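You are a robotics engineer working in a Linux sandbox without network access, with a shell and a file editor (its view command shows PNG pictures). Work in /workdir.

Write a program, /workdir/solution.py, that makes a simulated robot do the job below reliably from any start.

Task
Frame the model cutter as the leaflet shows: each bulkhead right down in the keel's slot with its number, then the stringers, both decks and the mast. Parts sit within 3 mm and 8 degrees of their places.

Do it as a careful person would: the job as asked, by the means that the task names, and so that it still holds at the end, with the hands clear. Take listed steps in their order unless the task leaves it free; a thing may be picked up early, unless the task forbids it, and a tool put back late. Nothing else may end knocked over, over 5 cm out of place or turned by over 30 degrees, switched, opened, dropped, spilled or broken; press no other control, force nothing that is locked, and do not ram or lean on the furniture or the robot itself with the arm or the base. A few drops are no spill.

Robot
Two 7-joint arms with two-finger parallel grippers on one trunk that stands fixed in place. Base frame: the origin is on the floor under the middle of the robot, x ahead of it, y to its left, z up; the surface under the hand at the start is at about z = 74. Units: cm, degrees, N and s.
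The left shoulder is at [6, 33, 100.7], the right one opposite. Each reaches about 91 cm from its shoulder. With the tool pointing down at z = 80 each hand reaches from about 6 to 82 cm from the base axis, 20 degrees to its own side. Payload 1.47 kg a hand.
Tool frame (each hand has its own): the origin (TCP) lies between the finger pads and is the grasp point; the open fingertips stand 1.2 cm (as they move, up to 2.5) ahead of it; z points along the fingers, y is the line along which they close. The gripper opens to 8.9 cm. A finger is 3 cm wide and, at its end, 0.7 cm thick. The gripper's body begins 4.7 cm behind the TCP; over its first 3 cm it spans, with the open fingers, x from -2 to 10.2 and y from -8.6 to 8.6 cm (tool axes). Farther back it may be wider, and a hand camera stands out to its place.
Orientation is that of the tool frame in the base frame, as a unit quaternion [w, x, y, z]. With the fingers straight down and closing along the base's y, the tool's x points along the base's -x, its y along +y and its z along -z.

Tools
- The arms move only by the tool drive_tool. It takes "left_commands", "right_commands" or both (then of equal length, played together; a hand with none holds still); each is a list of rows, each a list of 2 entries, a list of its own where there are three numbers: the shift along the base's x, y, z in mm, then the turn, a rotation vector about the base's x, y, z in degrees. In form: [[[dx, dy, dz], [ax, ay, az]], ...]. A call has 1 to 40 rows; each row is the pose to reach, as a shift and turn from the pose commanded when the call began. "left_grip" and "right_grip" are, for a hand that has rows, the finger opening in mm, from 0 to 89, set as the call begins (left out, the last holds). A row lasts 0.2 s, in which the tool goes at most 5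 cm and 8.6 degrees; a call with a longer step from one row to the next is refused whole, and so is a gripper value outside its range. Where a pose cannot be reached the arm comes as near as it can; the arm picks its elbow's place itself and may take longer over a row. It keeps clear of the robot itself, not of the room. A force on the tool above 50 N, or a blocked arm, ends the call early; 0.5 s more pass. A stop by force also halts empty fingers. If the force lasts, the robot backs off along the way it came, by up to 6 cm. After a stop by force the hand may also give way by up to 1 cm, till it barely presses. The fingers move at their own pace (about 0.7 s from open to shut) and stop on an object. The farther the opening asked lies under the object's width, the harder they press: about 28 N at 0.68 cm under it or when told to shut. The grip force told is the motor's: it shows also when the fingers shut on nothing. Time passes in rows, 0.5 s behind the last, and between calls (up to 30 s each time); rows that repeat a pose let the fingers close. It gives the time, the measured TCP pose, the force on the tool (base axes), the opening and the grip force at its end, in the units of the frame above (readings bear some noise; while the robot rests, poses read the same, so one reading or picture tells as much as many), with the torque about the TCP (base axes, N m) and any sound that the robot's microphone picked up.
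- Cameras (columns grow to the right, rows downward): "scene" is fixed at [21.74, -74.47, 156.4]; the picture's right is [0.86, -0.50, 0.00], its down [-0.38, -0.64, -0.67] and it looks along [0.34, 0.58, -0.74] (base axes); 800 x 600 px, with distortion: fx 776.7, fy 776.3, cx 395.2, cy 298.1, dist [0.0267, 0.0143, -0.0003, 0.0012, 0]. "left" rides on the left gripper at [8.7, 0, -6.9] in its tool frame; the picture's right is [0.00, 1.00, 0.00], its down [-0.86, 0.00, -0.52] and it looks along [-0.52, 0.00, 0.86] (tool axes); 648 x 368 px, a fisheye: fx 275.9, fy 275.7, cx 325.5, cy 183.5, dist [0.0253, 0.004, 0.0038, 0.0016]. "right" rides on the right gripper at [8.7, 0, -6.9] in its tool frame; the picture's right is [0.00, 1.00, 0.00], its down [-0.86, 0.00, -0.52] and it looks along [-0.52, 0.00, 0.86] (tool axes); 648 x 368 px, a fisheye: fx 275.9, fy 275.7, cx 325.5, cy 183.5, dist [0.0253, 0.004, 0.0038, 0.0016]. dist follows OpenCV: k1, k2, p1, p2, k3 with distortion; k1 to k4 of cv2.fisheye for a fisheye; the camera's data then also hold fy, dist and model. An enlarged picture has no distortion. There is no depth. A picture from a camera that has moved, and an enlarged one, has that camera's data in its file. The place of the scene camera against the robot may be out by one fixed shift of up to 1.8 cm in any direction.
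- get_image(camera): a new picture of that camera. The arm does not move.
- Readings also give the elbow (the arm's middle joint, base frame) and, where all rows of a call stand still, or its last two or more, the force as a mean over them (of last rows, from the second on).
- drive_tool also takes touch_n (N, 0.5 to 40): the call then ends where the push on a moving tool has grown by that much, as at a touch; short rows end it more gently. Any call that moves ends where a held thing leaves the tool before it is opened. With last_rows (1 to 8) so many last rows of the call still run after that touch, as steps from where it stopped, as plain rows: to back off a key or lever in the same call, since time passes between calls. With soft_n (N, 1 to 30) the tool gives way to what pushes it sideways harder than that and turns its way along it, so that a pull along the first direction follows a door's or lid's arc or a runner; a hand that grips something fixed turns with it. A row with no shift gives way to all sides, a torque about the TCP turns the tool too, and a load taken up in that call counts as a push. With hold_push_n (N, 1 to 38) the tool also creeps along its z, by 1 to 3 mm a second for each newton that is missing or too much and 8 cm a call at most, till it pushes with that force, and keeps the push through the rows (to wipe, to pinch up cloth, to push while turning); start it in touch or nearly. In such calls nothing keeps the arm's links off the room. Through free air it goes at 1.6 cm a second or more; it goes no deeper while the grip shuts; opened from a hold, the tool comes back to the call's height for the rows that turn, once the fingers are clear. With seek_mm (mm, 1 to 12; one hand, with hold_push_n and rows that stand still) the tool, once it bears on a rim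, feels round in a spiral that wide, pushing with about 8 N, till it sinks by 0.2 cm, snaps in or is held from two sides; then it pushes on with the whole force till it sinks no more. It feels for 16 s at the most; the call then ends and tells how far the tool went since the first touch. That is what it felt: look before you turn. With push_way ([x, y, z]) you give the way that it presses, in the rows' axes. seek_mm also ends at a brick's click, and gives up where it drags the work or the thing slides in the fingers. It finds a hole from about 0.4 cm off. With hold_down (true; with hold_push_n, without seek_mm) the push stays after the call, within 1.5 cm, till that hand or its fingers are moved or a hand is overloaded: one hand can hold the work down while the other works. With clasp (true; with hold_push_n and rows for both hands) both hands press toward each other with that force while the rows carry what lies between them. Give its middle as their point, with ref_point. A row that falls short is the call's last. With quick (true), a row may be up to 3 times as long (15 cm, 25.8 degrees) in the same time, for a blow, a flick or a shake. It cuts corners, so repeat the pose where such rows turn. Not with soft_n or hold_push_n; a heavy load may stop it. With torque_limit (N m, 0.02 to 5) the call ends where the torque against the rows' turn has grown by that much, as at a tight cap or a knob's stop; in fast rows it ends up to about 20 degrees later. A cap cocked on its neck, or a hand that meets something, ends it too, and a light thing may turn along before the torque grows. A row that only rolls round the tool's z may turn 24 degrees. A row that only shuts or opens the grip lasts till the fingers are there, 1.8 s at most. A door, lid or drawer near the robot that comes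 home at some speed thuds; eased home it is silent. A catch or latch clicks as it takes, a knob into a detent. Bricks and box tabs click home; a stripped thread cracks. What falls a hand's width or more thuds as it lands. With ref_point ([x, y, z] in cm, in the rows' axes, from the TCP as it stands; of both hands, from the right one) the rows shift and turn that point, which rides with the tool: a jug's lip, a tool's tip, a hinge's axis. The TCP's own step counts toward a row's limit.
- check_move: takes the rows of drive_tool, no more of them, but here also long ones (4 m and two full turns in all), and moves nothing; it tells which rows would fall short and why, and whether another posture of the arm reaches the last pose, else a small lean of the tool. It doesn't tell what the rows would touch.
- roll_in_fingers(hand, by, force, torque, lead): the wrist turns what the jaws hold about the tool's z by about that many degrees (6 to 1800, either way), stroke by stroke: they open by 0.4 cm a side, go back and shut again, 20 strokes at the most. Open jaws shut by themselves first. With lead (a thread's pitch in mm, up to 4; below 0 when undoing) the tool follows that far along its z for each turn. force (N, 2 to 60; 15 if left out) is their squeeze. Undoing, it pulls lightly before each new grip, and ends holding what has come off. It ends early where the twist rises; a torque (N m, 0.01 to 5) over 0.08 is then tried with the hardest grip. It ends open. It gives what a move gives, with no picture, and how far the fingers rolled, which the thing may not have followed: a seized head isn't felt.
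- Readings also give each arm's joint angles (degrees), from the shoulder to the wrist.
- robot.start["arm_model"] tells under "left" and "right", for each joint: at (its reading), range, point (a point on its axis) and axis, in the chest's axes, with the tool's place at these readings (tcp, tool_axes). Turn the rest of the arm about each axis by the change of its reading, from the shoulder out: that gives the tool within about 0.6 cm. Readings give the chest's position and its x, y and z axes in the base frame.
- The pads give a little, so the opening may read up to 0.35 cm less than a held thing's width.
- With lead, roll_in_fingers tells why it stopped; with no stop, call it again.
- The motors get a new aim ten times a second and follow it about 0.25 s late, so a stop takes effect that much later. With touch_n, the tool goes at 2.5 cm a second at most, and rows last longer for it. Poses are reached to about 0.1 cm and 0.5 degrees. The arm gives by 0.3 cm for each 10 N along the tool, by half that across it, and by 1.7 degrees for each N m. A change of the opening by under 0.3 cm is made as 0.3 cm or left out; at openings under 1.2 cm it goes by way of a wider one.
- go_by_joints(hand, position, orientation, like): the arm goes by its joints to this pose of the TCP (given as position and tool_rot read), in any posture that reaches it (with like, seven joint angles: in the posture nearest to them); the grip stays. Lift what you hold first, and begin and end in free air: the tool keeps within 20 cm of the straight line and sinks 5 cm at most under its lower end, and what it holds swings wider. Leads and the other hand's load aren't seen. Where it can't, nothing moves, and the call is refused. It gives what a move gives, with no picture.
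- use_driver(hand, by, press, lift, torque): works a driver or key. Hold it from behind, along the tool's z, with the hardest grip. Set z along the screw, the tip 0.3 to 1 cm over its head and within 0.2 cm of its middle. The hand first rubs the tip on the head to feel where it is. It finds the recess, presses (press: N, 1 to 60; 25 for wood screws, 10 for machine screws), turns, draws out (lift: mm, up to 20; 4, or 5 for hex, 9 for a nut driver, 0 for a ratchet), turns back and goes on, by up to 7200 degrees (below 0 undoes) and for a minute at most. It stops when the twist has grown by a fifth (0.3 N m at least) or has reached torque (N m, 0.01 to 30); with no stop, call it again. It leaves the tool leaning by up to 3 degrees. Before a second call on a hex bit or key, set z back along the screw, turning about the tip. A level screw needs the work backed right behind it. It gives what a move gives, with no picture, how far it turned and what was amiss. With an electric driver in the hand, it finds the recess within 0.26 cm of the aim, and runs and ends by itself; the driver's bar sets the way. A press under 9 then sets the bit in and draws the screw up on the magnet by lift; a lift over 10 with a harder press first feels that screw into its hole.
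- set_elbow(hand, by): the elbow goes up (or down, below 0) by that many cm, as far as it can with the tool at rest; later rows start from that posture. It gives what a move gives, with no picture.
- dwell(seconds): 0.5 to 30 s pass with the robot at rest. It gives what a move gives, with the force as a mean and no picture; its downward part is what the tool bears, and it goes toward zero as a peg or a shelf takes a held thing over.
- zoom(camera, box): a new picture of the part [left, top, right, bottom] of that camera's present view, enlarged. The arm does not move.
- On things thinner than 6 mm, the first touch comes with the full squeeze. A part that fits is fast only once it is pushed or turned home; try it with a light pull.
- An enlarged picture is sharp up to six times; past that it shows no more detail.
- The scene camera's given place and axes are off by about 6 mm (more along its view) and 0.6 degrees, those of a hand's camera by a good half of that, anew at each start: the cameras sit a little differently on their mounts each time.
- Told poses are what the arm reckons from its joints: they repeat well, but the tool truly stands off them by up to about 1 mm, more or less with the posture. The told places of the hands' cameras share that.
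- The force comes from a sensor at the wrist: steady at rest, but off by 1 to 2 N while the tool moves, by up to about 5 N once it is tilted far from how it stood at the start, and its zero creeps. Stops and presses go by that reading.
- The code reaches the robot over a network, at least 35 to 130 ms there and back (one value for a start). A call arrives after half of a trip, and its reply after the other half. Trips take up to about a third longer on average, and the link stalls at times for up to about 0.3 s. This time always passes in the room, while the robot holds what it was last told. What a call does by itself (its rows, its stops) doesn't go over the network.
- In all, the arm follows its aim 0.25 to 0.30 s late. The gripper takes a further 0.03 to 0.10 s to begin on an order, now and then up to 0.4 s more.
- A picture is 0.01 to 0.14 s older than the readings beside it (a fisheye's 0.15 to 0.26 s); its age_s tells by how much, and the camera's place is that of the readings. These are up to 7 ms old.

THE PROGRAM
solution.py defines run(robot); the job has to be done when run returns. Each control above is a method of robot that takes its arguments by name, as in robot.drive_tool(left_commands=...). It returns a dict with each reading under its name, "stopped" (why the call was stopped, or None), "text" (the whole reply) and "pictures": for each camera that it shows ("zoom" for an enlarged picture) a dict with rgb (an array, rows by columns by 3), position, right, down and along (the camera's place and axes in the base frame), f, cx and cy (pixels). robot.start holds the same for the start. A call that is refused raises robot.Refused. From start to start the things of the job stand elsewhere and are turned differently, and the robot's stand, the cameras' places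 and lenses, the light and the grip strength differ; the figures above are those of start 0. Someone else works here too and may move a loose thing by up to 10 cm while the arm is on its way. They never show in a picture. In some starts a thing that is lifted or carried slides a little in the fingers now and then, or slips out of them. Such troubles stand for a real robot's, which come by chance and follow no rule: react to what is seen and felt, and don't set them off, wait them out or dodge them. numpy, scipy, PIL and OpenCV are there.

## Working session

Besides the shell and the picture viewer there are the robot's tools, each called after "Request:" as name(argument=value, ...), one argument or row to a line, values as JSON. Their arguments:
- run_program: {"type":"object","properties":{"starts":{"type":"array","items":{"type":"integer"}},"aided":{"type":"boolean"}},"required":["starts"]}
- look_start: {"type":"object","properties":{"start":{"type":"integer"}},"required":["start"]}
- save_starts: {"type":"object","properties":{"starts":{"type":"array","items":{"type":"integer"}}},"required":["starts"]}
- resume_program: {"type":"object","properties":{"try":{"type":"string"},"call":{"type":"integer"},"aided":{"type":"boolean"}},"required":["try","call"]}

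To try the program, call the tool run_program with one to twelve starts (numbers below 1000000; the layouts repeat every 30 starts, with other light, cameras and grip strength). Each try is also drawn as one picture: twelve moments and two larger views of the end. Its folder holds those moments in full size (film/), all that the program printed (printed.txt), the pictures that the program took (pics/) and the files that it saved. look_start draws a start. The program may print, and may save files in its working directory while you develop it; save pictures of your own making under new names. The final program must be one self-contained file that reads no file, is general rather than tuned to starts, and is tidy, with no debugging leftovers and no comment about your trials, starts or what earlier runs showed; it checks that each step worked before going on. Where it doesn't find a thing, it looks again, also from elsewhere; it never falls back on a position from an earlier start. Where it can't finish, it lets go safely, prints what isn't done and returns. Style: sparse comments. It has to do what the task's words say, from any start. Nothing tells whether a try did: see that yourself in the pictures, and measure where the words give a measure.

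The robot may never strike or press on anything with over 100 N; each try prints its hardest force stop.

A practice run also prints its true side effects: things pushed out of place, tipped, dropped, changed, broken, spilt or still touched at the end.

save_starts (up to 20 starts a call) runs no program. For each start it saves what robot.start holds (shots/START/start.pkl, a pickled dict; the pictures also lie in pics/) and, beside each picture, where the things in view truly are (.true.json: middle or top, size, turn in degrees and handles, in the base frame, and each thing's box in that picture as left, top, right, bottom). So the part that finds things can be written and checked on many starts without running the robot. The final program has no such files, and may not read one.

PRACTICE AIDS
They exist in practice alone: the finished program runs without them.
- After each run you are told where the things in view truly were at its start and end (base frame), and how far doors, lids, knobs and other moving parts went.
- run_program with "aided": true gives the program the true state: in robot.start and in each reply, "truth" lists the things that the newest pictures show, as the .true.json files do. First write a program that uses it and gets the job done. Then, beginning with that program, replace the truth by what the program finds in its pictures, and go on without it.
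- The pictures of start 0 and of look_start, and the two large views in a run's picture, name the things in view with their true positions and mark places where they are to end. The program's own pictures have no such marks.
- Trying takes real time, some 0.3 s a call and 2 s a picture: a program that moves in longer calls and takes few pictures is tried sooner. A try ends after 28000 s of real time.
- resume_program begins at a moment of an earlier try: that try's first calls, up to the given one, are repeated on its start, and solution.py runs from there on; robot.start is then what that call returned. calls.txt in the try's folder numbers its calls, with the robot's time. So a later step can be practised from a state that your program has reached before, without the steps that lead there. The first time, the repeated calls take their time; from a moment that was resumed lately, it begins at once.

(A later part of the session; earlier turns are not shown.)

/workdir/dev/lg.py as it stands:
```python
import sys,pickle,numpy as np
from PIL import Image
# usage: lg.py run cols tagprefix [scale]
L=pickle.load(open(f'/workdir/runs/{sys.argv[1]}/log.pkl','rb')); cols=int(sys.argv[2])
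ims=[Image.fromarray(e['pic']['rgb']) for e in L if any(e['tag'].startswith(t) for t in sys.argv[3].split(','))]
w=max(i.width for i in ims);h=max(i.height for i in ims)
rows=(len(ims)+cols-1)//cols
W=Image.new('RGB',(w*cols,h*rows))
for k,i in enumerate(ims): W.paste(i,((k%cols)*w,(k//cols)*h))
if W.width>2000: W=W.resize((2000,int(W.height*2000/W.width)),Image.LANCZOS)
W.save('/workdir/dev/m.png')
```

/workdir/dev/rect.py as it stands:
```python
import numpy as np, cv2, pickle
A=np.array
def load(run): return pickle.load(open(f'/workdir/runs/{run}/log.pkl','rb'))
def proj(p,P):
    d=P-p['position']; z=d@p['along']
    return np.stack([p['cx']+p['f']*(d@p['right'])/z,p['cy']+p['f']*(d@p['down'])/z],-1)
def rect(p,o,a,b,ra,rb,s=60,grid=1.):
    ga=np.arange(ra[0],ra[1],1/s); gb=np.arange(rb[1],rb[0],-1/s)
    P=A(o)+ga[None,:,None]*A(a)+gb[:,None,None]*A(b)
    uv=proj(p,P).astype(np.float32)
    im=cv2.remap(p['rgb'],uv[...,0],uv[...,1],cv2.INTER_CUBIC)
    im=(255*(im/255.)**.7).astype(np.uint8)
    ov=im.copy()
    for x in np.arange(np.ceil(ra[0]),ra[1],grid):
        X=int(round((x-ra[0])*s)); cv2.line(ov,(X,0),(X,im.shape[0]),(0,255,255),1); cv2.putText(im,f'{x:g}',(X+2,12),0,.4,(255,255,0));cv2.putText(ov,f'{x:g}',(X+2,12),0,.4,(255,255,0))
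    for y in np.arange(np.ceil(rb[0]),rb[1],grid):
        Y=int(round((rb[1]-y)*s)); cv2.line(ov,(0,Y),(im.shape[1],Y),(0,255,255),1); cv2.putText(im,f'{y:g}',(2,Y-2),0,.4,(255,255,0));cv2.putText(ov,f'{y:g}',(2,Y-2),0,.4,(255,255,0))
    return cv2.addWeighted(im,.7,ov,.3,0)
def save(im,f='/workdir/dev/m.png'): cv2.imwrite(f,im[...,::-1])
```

```bash
cd /workdir; grep -v '^pic' runs/007_start17/printed.txt | head -70
```

```text
joints [ -7. -17.   0. 119.   0.  78.  -7.] [-6.4, -16.9, -0.7, 119.0, -0.3, 77.7, -6.8] [44.99, 37.97, 106.01] None 3.6
joints [ 18. -13.   0. 116.   0.  78.  18.] [18.8, -13.2, -0.3, 115.5, -0.1, 77.7, 18.6] [44.99, -20.0, 105.96] None 7.5
move right [ 60 -12  96] err [0.04 0.03 0.05] [-0.    0.11  0.11] F [-0.1, -0.1, 0.5] w 8.87 0.1 None t 9.5
[0, 0.3, 0] (0, 0, 0) [60.01, -11.99, 96.04] [0.001, 1.0, 0.001, -0.001] [20.0, 21.6, 1.5, 89.8, -0.6, 68.7, 21.6]
[0, 0.3, 0] (0, 0, 0) [60.05, -11.91, 96.02] [0.001, 1.0, 0.001, -0.001] [20.1, 21.8, 1.5, 89.5, -0.6, 68.8, 21.7]
[0, 0.3, 0] (0, 0, 0) [60.06, -11.92, 96.03] [0.001, 1.0, 0.0, -0.001] [20.1, 21.8, 1.5, 89.5, -0.6, 68.8, 21.6]
[0, 0.3, 0] (0, 0, 0) [60.06, -11.92, 96.03] [0.001, 1.0, 0.0, -0.001] [20.1, 21.8, 1.5, 89.5, -0.6, 68.8, 21.7]
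[0, 0.3, 0] (0, 0, 0) [59.98, -11.86, 96.03] [0.001, 1.0, 0.001, -0.001] [20.1, 21.7, 1.5, 89.7, -0.6, 68.7, 21.7]
[0, -0.3, 0] (0, 0, 0) [59.99, -11.87, 96.03] [0.001, 1.0, 0.0, -0.001] [20.1, 21.7, 1.5, 89.7, -0.6, 68.7, 21.7]
[0, -0.3, 0] (0, 0, 0) [59.99, -11.87, 96.03] [0.001, 1.0, 0.0, -0.001] [20.1, 21.7, 1.5, 89.7, -0.6, 68.7, 21.7]
[0, -0.3, 0] (0, 0, 0) [60.06, -11.91, 96.02] [0.001, 1.0, 0.0, -0.001] [20.1, 21.8, 1.5, 89.6, -0.6, 68.8, 21.7]
[0, -0.3, 0] (0, 0, 0) [60.0, -12.0, 96.01] [0.0, 1.0, 0.0, -0.001] [20.0, 21.6, 1.5, 89.8, -0.6, 68.7, 21.6]
[0, -0.3, 0] (0, 0, 0) [59.99, -11.99, 96.01] [0.001, 1.0, 0.0, -0.001] [20.0, 21.6, 1.5, 89.8, -0.6, 68.7, 21.6]
[0, -0.3, 0] (0, 0, 0) [59.99, -11.99, 96.01] [0.001, 1.0, 0.0, -0.001] [20.0, 21.6, 1.5, 89.8, -0.6, 68.7, 21.6]
[0.3, 0, 0] (0, 0, 0) [59.99, -11.99, 96.01] [0.0, 1.0, 0.0, -0.001] [20.0, 21.6, 1.5, 89.8, -0.6, 68.7, 21.6]
[0.3, 0, 0] (0, 0, 0) [60.07, -12.04, 96.02] [0.001, 1.0, 0.0, -0.001] [20.0, 21.7, 1.5, 89.6, -0.6, 68.7, 21.5]
[0.3, 0, 0] (0, 0, 0) [60.07, -12.03, 96.03] [0.001, 1.0, 0.0, -0.001] [20.0, 21.7, 1.5, 89.7, -0.6, 68.7, 21.5]
[0.3, 0, 0] (0, 0, 0) [60.07, -12.03, 96.03] [0.001, 1.0, 0.0, -0.001] [20.0, 21.7, 1.5, 89.7, -0.6, 68.7, 21.5]
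[-0.3, 0, 0] (0, 0, 0) [60.07, -12.03, 96.03] [0.001, 1.0, 0.0, -0.001] [20.0, 21.7, 1.5, 89.7, -0.6, 68.7, 21.5]
[-0.3, 0, 0] (0, 0, 0) [60.07, -12.03, 96.03] [0.001, 1.0, 0.0, -0.001] [20.0, 21.7, 1.5, 89.7, -0.6, 68.7, 21.5]
[-0.3, 0, 0] (0, 0, 0) [60.07, -12.03, 96.03] [0.001, 1.0, 0.0, -0.001] [20.0, 21.7, 1.5, 89.7, -0.6, 68.7, 21.5]
[-0.3, 0, 0] (0, 0, 0) [60.01, -11.98, 96.02] [0.0, 1.0, 0.001, -0.001] [20.0, 21.6, 1.5, 89.8, -0.6, 68.7, 21.6]
[-0.3, 0, 0] (0, 0, 0) [60.01, -11.99, 96.02] [0.001, 1.0, 0.0, -0.001] [20.0, 21.6, 1.5, 89.8, -0.6, 68.7, 21.6]
[0, 0, -2] (0, 0, 0) [59.99, -11.98, 95.8] [0.0, 1.0, 0.0, -0.001] [20.0, 21.7, 1.5, 90.1, -0.6, 68.4, 21.6]
[0, 0, -2] (0, 0, 0) [59.97, -12.01, 95.65] [0.001, 1.0, 0.001, -0.001] [20.0, 21.7, 1.5, 90.4, -0.6, 68.1, 21.6]
[0, 0, -2] (0, 0, 0) [59.96, -12.04, 95.41] [0.001, 1.0, 0.001, -0.001] [20.0, 21.7, 1.5, 90.7, -0.6, 67.8, 21.6]
[0, 0, -2] (0, 0, 0) [59.97, -12.07, 95.21] [0.001, 1.0, 0.0, -0.001] [20.0, 21.8, 1.5, 90.9, -0.6, 67.5, 21.6]
[0, 0, 0] (0, 0, 0) [59.98, -12.06, 95.23] [0.001, 1.0, 0.0, -0.001] [20.0, 21.8, 1.5, 90.9, -0.6, 67.5, 21.6]
[0, 0, 0] (0, 0, 0) [59.98, -12.06, 95.23] [0.001, 1.0, 0.001, -0.001] [20.0, 21.8, 1.5, 90.8, -0.6, 67.5, 21.6]
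[0, 0, 0] (0, 0, 0) [59.98, -12.06, 95.23] [0.001, 1.0, 0.001, -0.001] [20.0, 21.8, 1.5, 90.8, -0.6, 67.5, 21.6]
move right [ 60 -12 100] err [0.   0.01 0.03] [ 0.   -0.23 -0.  ] F [-0.1, 0.0, 0.6] w 8.87 0.1 None t 31.9
-270 0 [62.86, -30.34, 95.07] [15.3, 20.4, -14.9, 94.0, 5.6, 66.4, 89.1] None
-270 0 [61.84, -17.33, 95.03] [24.5, 22.3, -10.7, 90.8, 4.3, 67.3, 102.9] None
-270 0 [61.32, -9.38, 95.1] [29.7, 26.6, -8.5, 84.3, 4.0, 69.2, 110.7] None
-180 0 [67.01, -1.73, 95.04] [24.4, 51.9, 6.6, 42.7, -5.1, 85.8, 28.7] None
-180 0 [67.67, -11.59, 95.05] [15.6, 39.2, 6.0, 64.3, -4.0, 76.7, 21.2] None
-180 0 [68.59, -24.52, 95.13] [5.0, 33.4, 4.0, 73.5, -2.4, 73.1, 9.1] None
-90 0 [62.59, -15.78, 95.06] [0.6, 25.6, 20.6, 87.4, -9.5, 68.7, -67.2] None
-90 0 [61.87, -5.81, 95.03] [10.5, 32.6, 21.8, 77.1, -12.3, 72.6, -57.1] None
-90 0 [60.98, 7.1, 95.05] [27.0, 50.6, 20.8, 46.8, -16.0, 84.9, -48.0] None
-10 0 [55.3, 2.36, 95.13] [8.4, 32.6, 37.4, 81.6, -20.1, 72.6, -122.8] None
-10 0 [56.18, -10.59, 95.05] [-8.6, 19.6, 37.7, 99.0, -13.1, 65.9, -137.0] None
-10 0 [57.18, -23.61, 95.07] [-21.0, 12.5, 34.1, 106.7, -7.9, 63.2, -153.8] None
-10 22 [51.31, -22.46, 91.66] [-20.9, -10.2, 36.3, 142.4, -7.6, 26.2, -147.6] None
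-10 22 [50.29, -9.5, 91.7] [-22.7, 0.1, 54.5, 131.3, -26.0, 34.5, -118.8] None
-10 22 [49.37, 3.39, 91.56] [-1.7, 21.3, 52.4, 111.4, -46.9, 52.4, -94.1] None
move right [ 55 -12 100] err [ 0.01 -0.13  0.04] [0.25 0.21 0.02] F [0.1, 0.0, 0.0] w 8.87 0.0 None t 64.1
-10 5 [30.96, -20.48, 96.89] [-6.1, -49.5, 28.7, 152.7, 20.9, 69.5, -162.6] None
-10 5 [30.91, -8.49, 96.97] [-6.4, -38.1, 45.7, 140.5, 24.7, 66.5, -146.1] None
-10 5 [30.93, 3.48, 97.01] [-19.6, -23.0, 70.1, 123.7, 19.4, 63.2, -129.3] None
-90 0 [39.81, 9.15, 97.54] [-68.6, -37.3, 101.4, 96.6, 37.2, 78.1, -63.5] None
-90 0 [39.82, -2.83, 97.66] [-48.6, -31.1, 77.9, 117.6, 32.1, 72.2, -73.4] None
-90 0 [39.75, -14.69, 97.63] [-40.0, -35.2, 57.7, 130.8, 30.6, 72.5, -87.8] None
-180 5 [48.81, -22.03, 96.91] [-83.1, -38.3, 80.2, 114.7, 37.5, 81.5, -15.7] None
-180 5 [48.81, -10.09, 96.92] [-81.6, -42.1, 88.1, 105.3, 42.8, 84.7, -3.5] None
-180 5 [48.83, 1.88, 96.88] [-88.1, -47.2, 99.3, 87.8, 47.1, 89.8, 9.9] None
move right [ 45 -30 100] err [ 0.01 -0.08  0.02] [0.23 0.11 0.11] F [-0.2, 0.1, 0.2] w 8.87 0.1 None t 84.4
-180 0 [46.6, -39.4, 96.41] [-82.3, -29.2, 64.5, 127.8, 28.5, 68.1, -32.2] None
-270 0 [38.19, -47.81, 96.34] [-97.2, -48.5, 58.0, 136.1, 40.4, 78.7, 29.7] None
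-90 0 [38.12, -33.03, 96.41] [-122.5, -115.9, 37.3, 133.8, 71.2, 144.9, 175.5] None
-20 0 [30.31, -36.52, 96.33] [-101.0, -98.9, 45.1, 147.4, 53.9, 120.9, 125.0] None
-20 15 [35.23, -25.66, 97.04] [-76.4, -108.1, 45.6, 149.1, 66.6, 114.1, 155.2] None
-90 15 [37.97, -23.83, 97.09] [-87.5, -115.7, 43.3, 140.4, 71.5, 123.8, 175.4] None
-76 0 [38.92, -24.65, 96.92] [-91.3, -115.5, 43.3, 139.2, 73.0, 125.2, 175.2] None
move right [ 45 -38 106] err [-6.06 13.19 -8.96] [-16.84   6.06 136.78] F [-0.3, 0.1, 0.0] w 8.87 0.1 None t 100.5
180 0 [48.66, 16.95, 96.41] [4.5, -2.3, 15.7, 119.9, 1.2, 62.4, 19.4] None
270 0 [40.24, 25.39, 96.31] [-6.3, -23.5, 17.1, 139.5, 7.2, 63.7, 96.4] None
90 0 [40.38, 15.18, 96.28] [-70.9, -77.4, 62.1, 126.9, 62.3, 103.8, 175.3] None
10 0 [32.02, 15.61, 96.42] [-55.4, -83.0, 54.2, 139.4, 57.1, 106.5, 168.0] None
move left [52  5 95] err [-17.59   9.33   1.18] [  0.17  -0.   -70.44] F [-0.6, 0.0, 0.6] w 8.87 0.0 None t 112.0
```

```bash
cd /workdir; python3 dev/lg.py 007_start17 5 keel; cp dev/m.png dev/m_a.png;  python3 dev/lg.py 007_start17 5 rack,aft,fore,mast,str
```

```text
(no output)
```

View /workdir/dev/m_a.png

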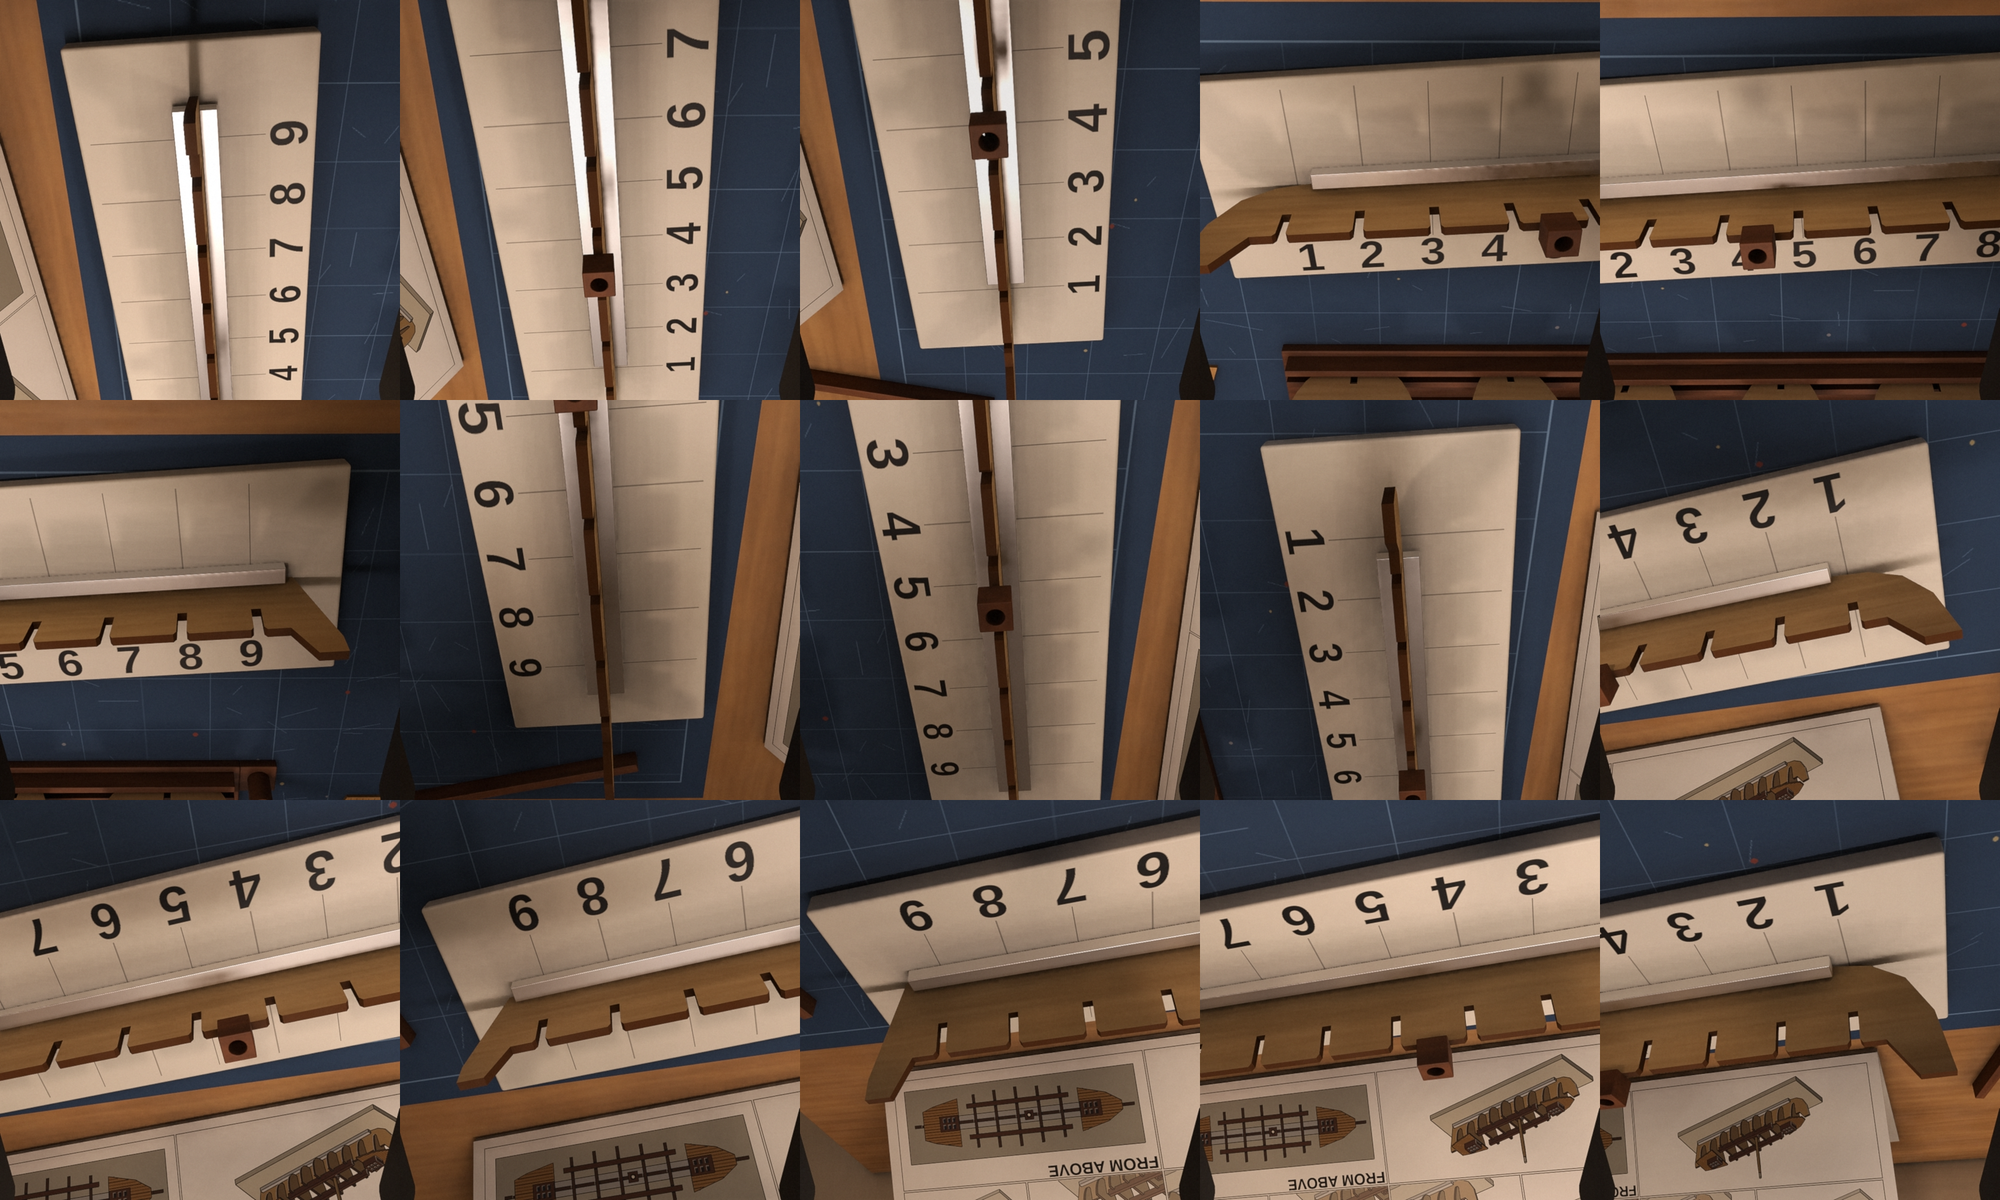

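View /workdir/dev/m.png

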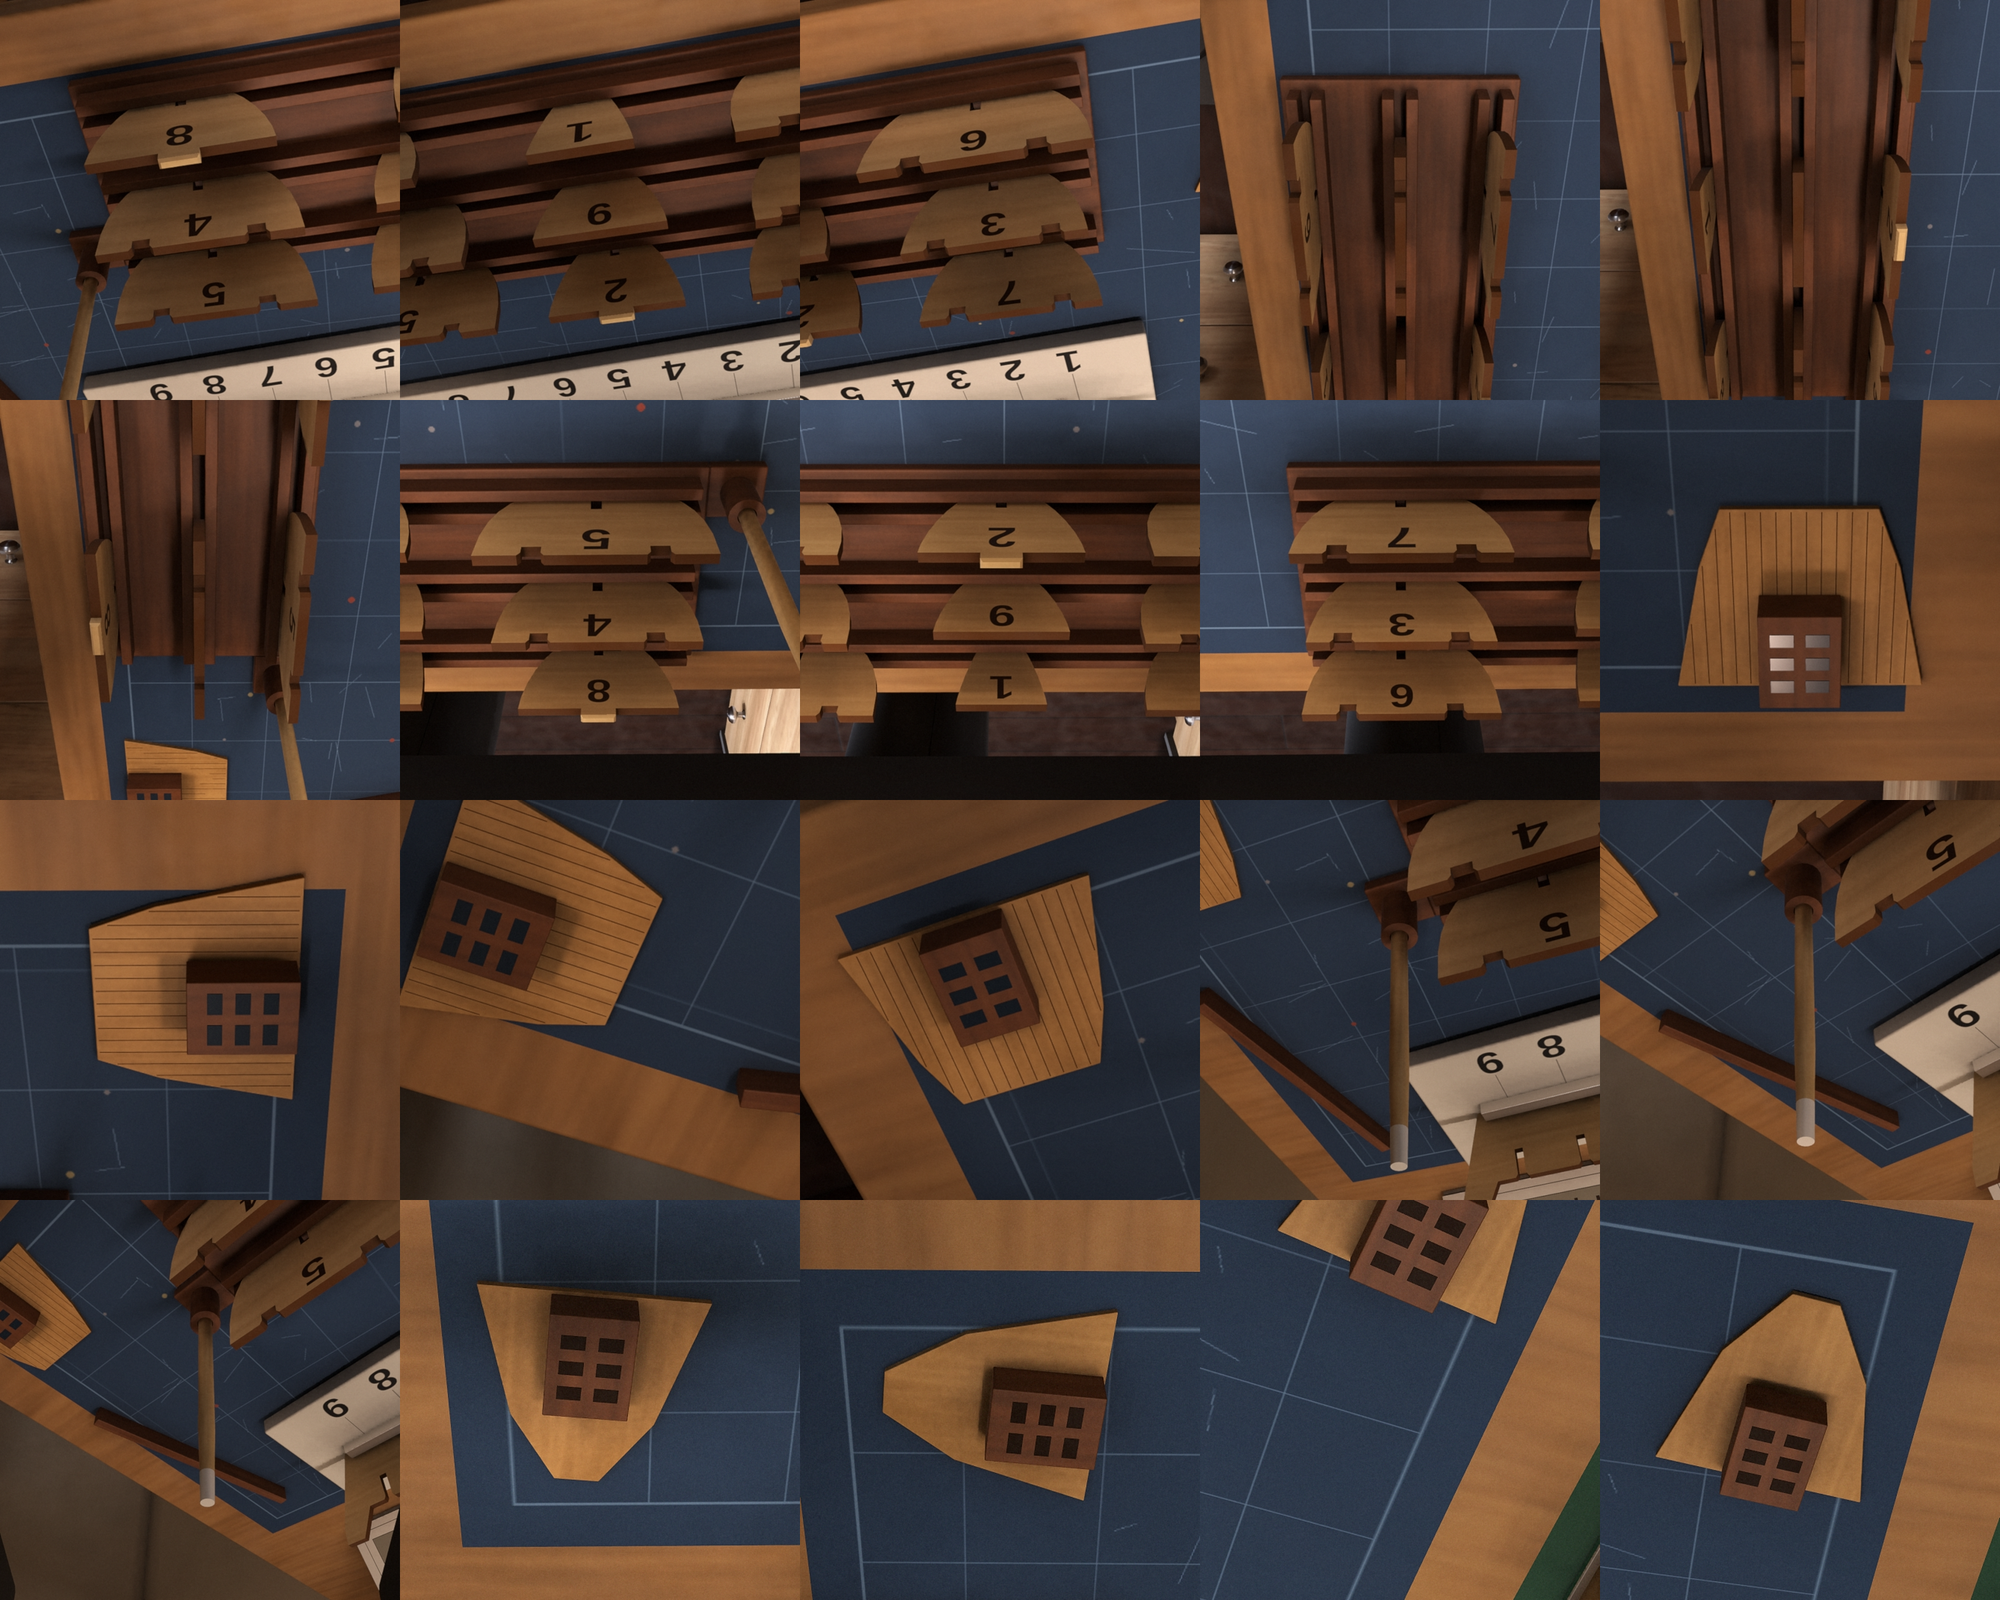

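```bash
cd /workdir/dev; cat > t.py <<'E'
from rect import *
from scipy.spatial.transform import Rotation as Rot
L=[e for e in load('006_start24') if e['tag'].startswith('shape')]
ims=[]
for e in L:
    r=e['read']; w,x,y,z=r['right_tool_rot']; R=Rot.from_quat([x,y,z,w]).as_matrix()
    o=A(r['right_position'])+R[:,1]*.25
    ims.append(rect(e['pic'],o,R[:,0],-R[:,2],(-6.5,5.5),(-7.5,1.5),55))
save(np.vstack([np.hstack(ims[i:i+3]) for i in (0,3,6)]))
E
python3 t.py; fc-list | grep -i -E "liberation|arial|dejavu" | head -5
```

```text
bash: fc-list: command not found
```

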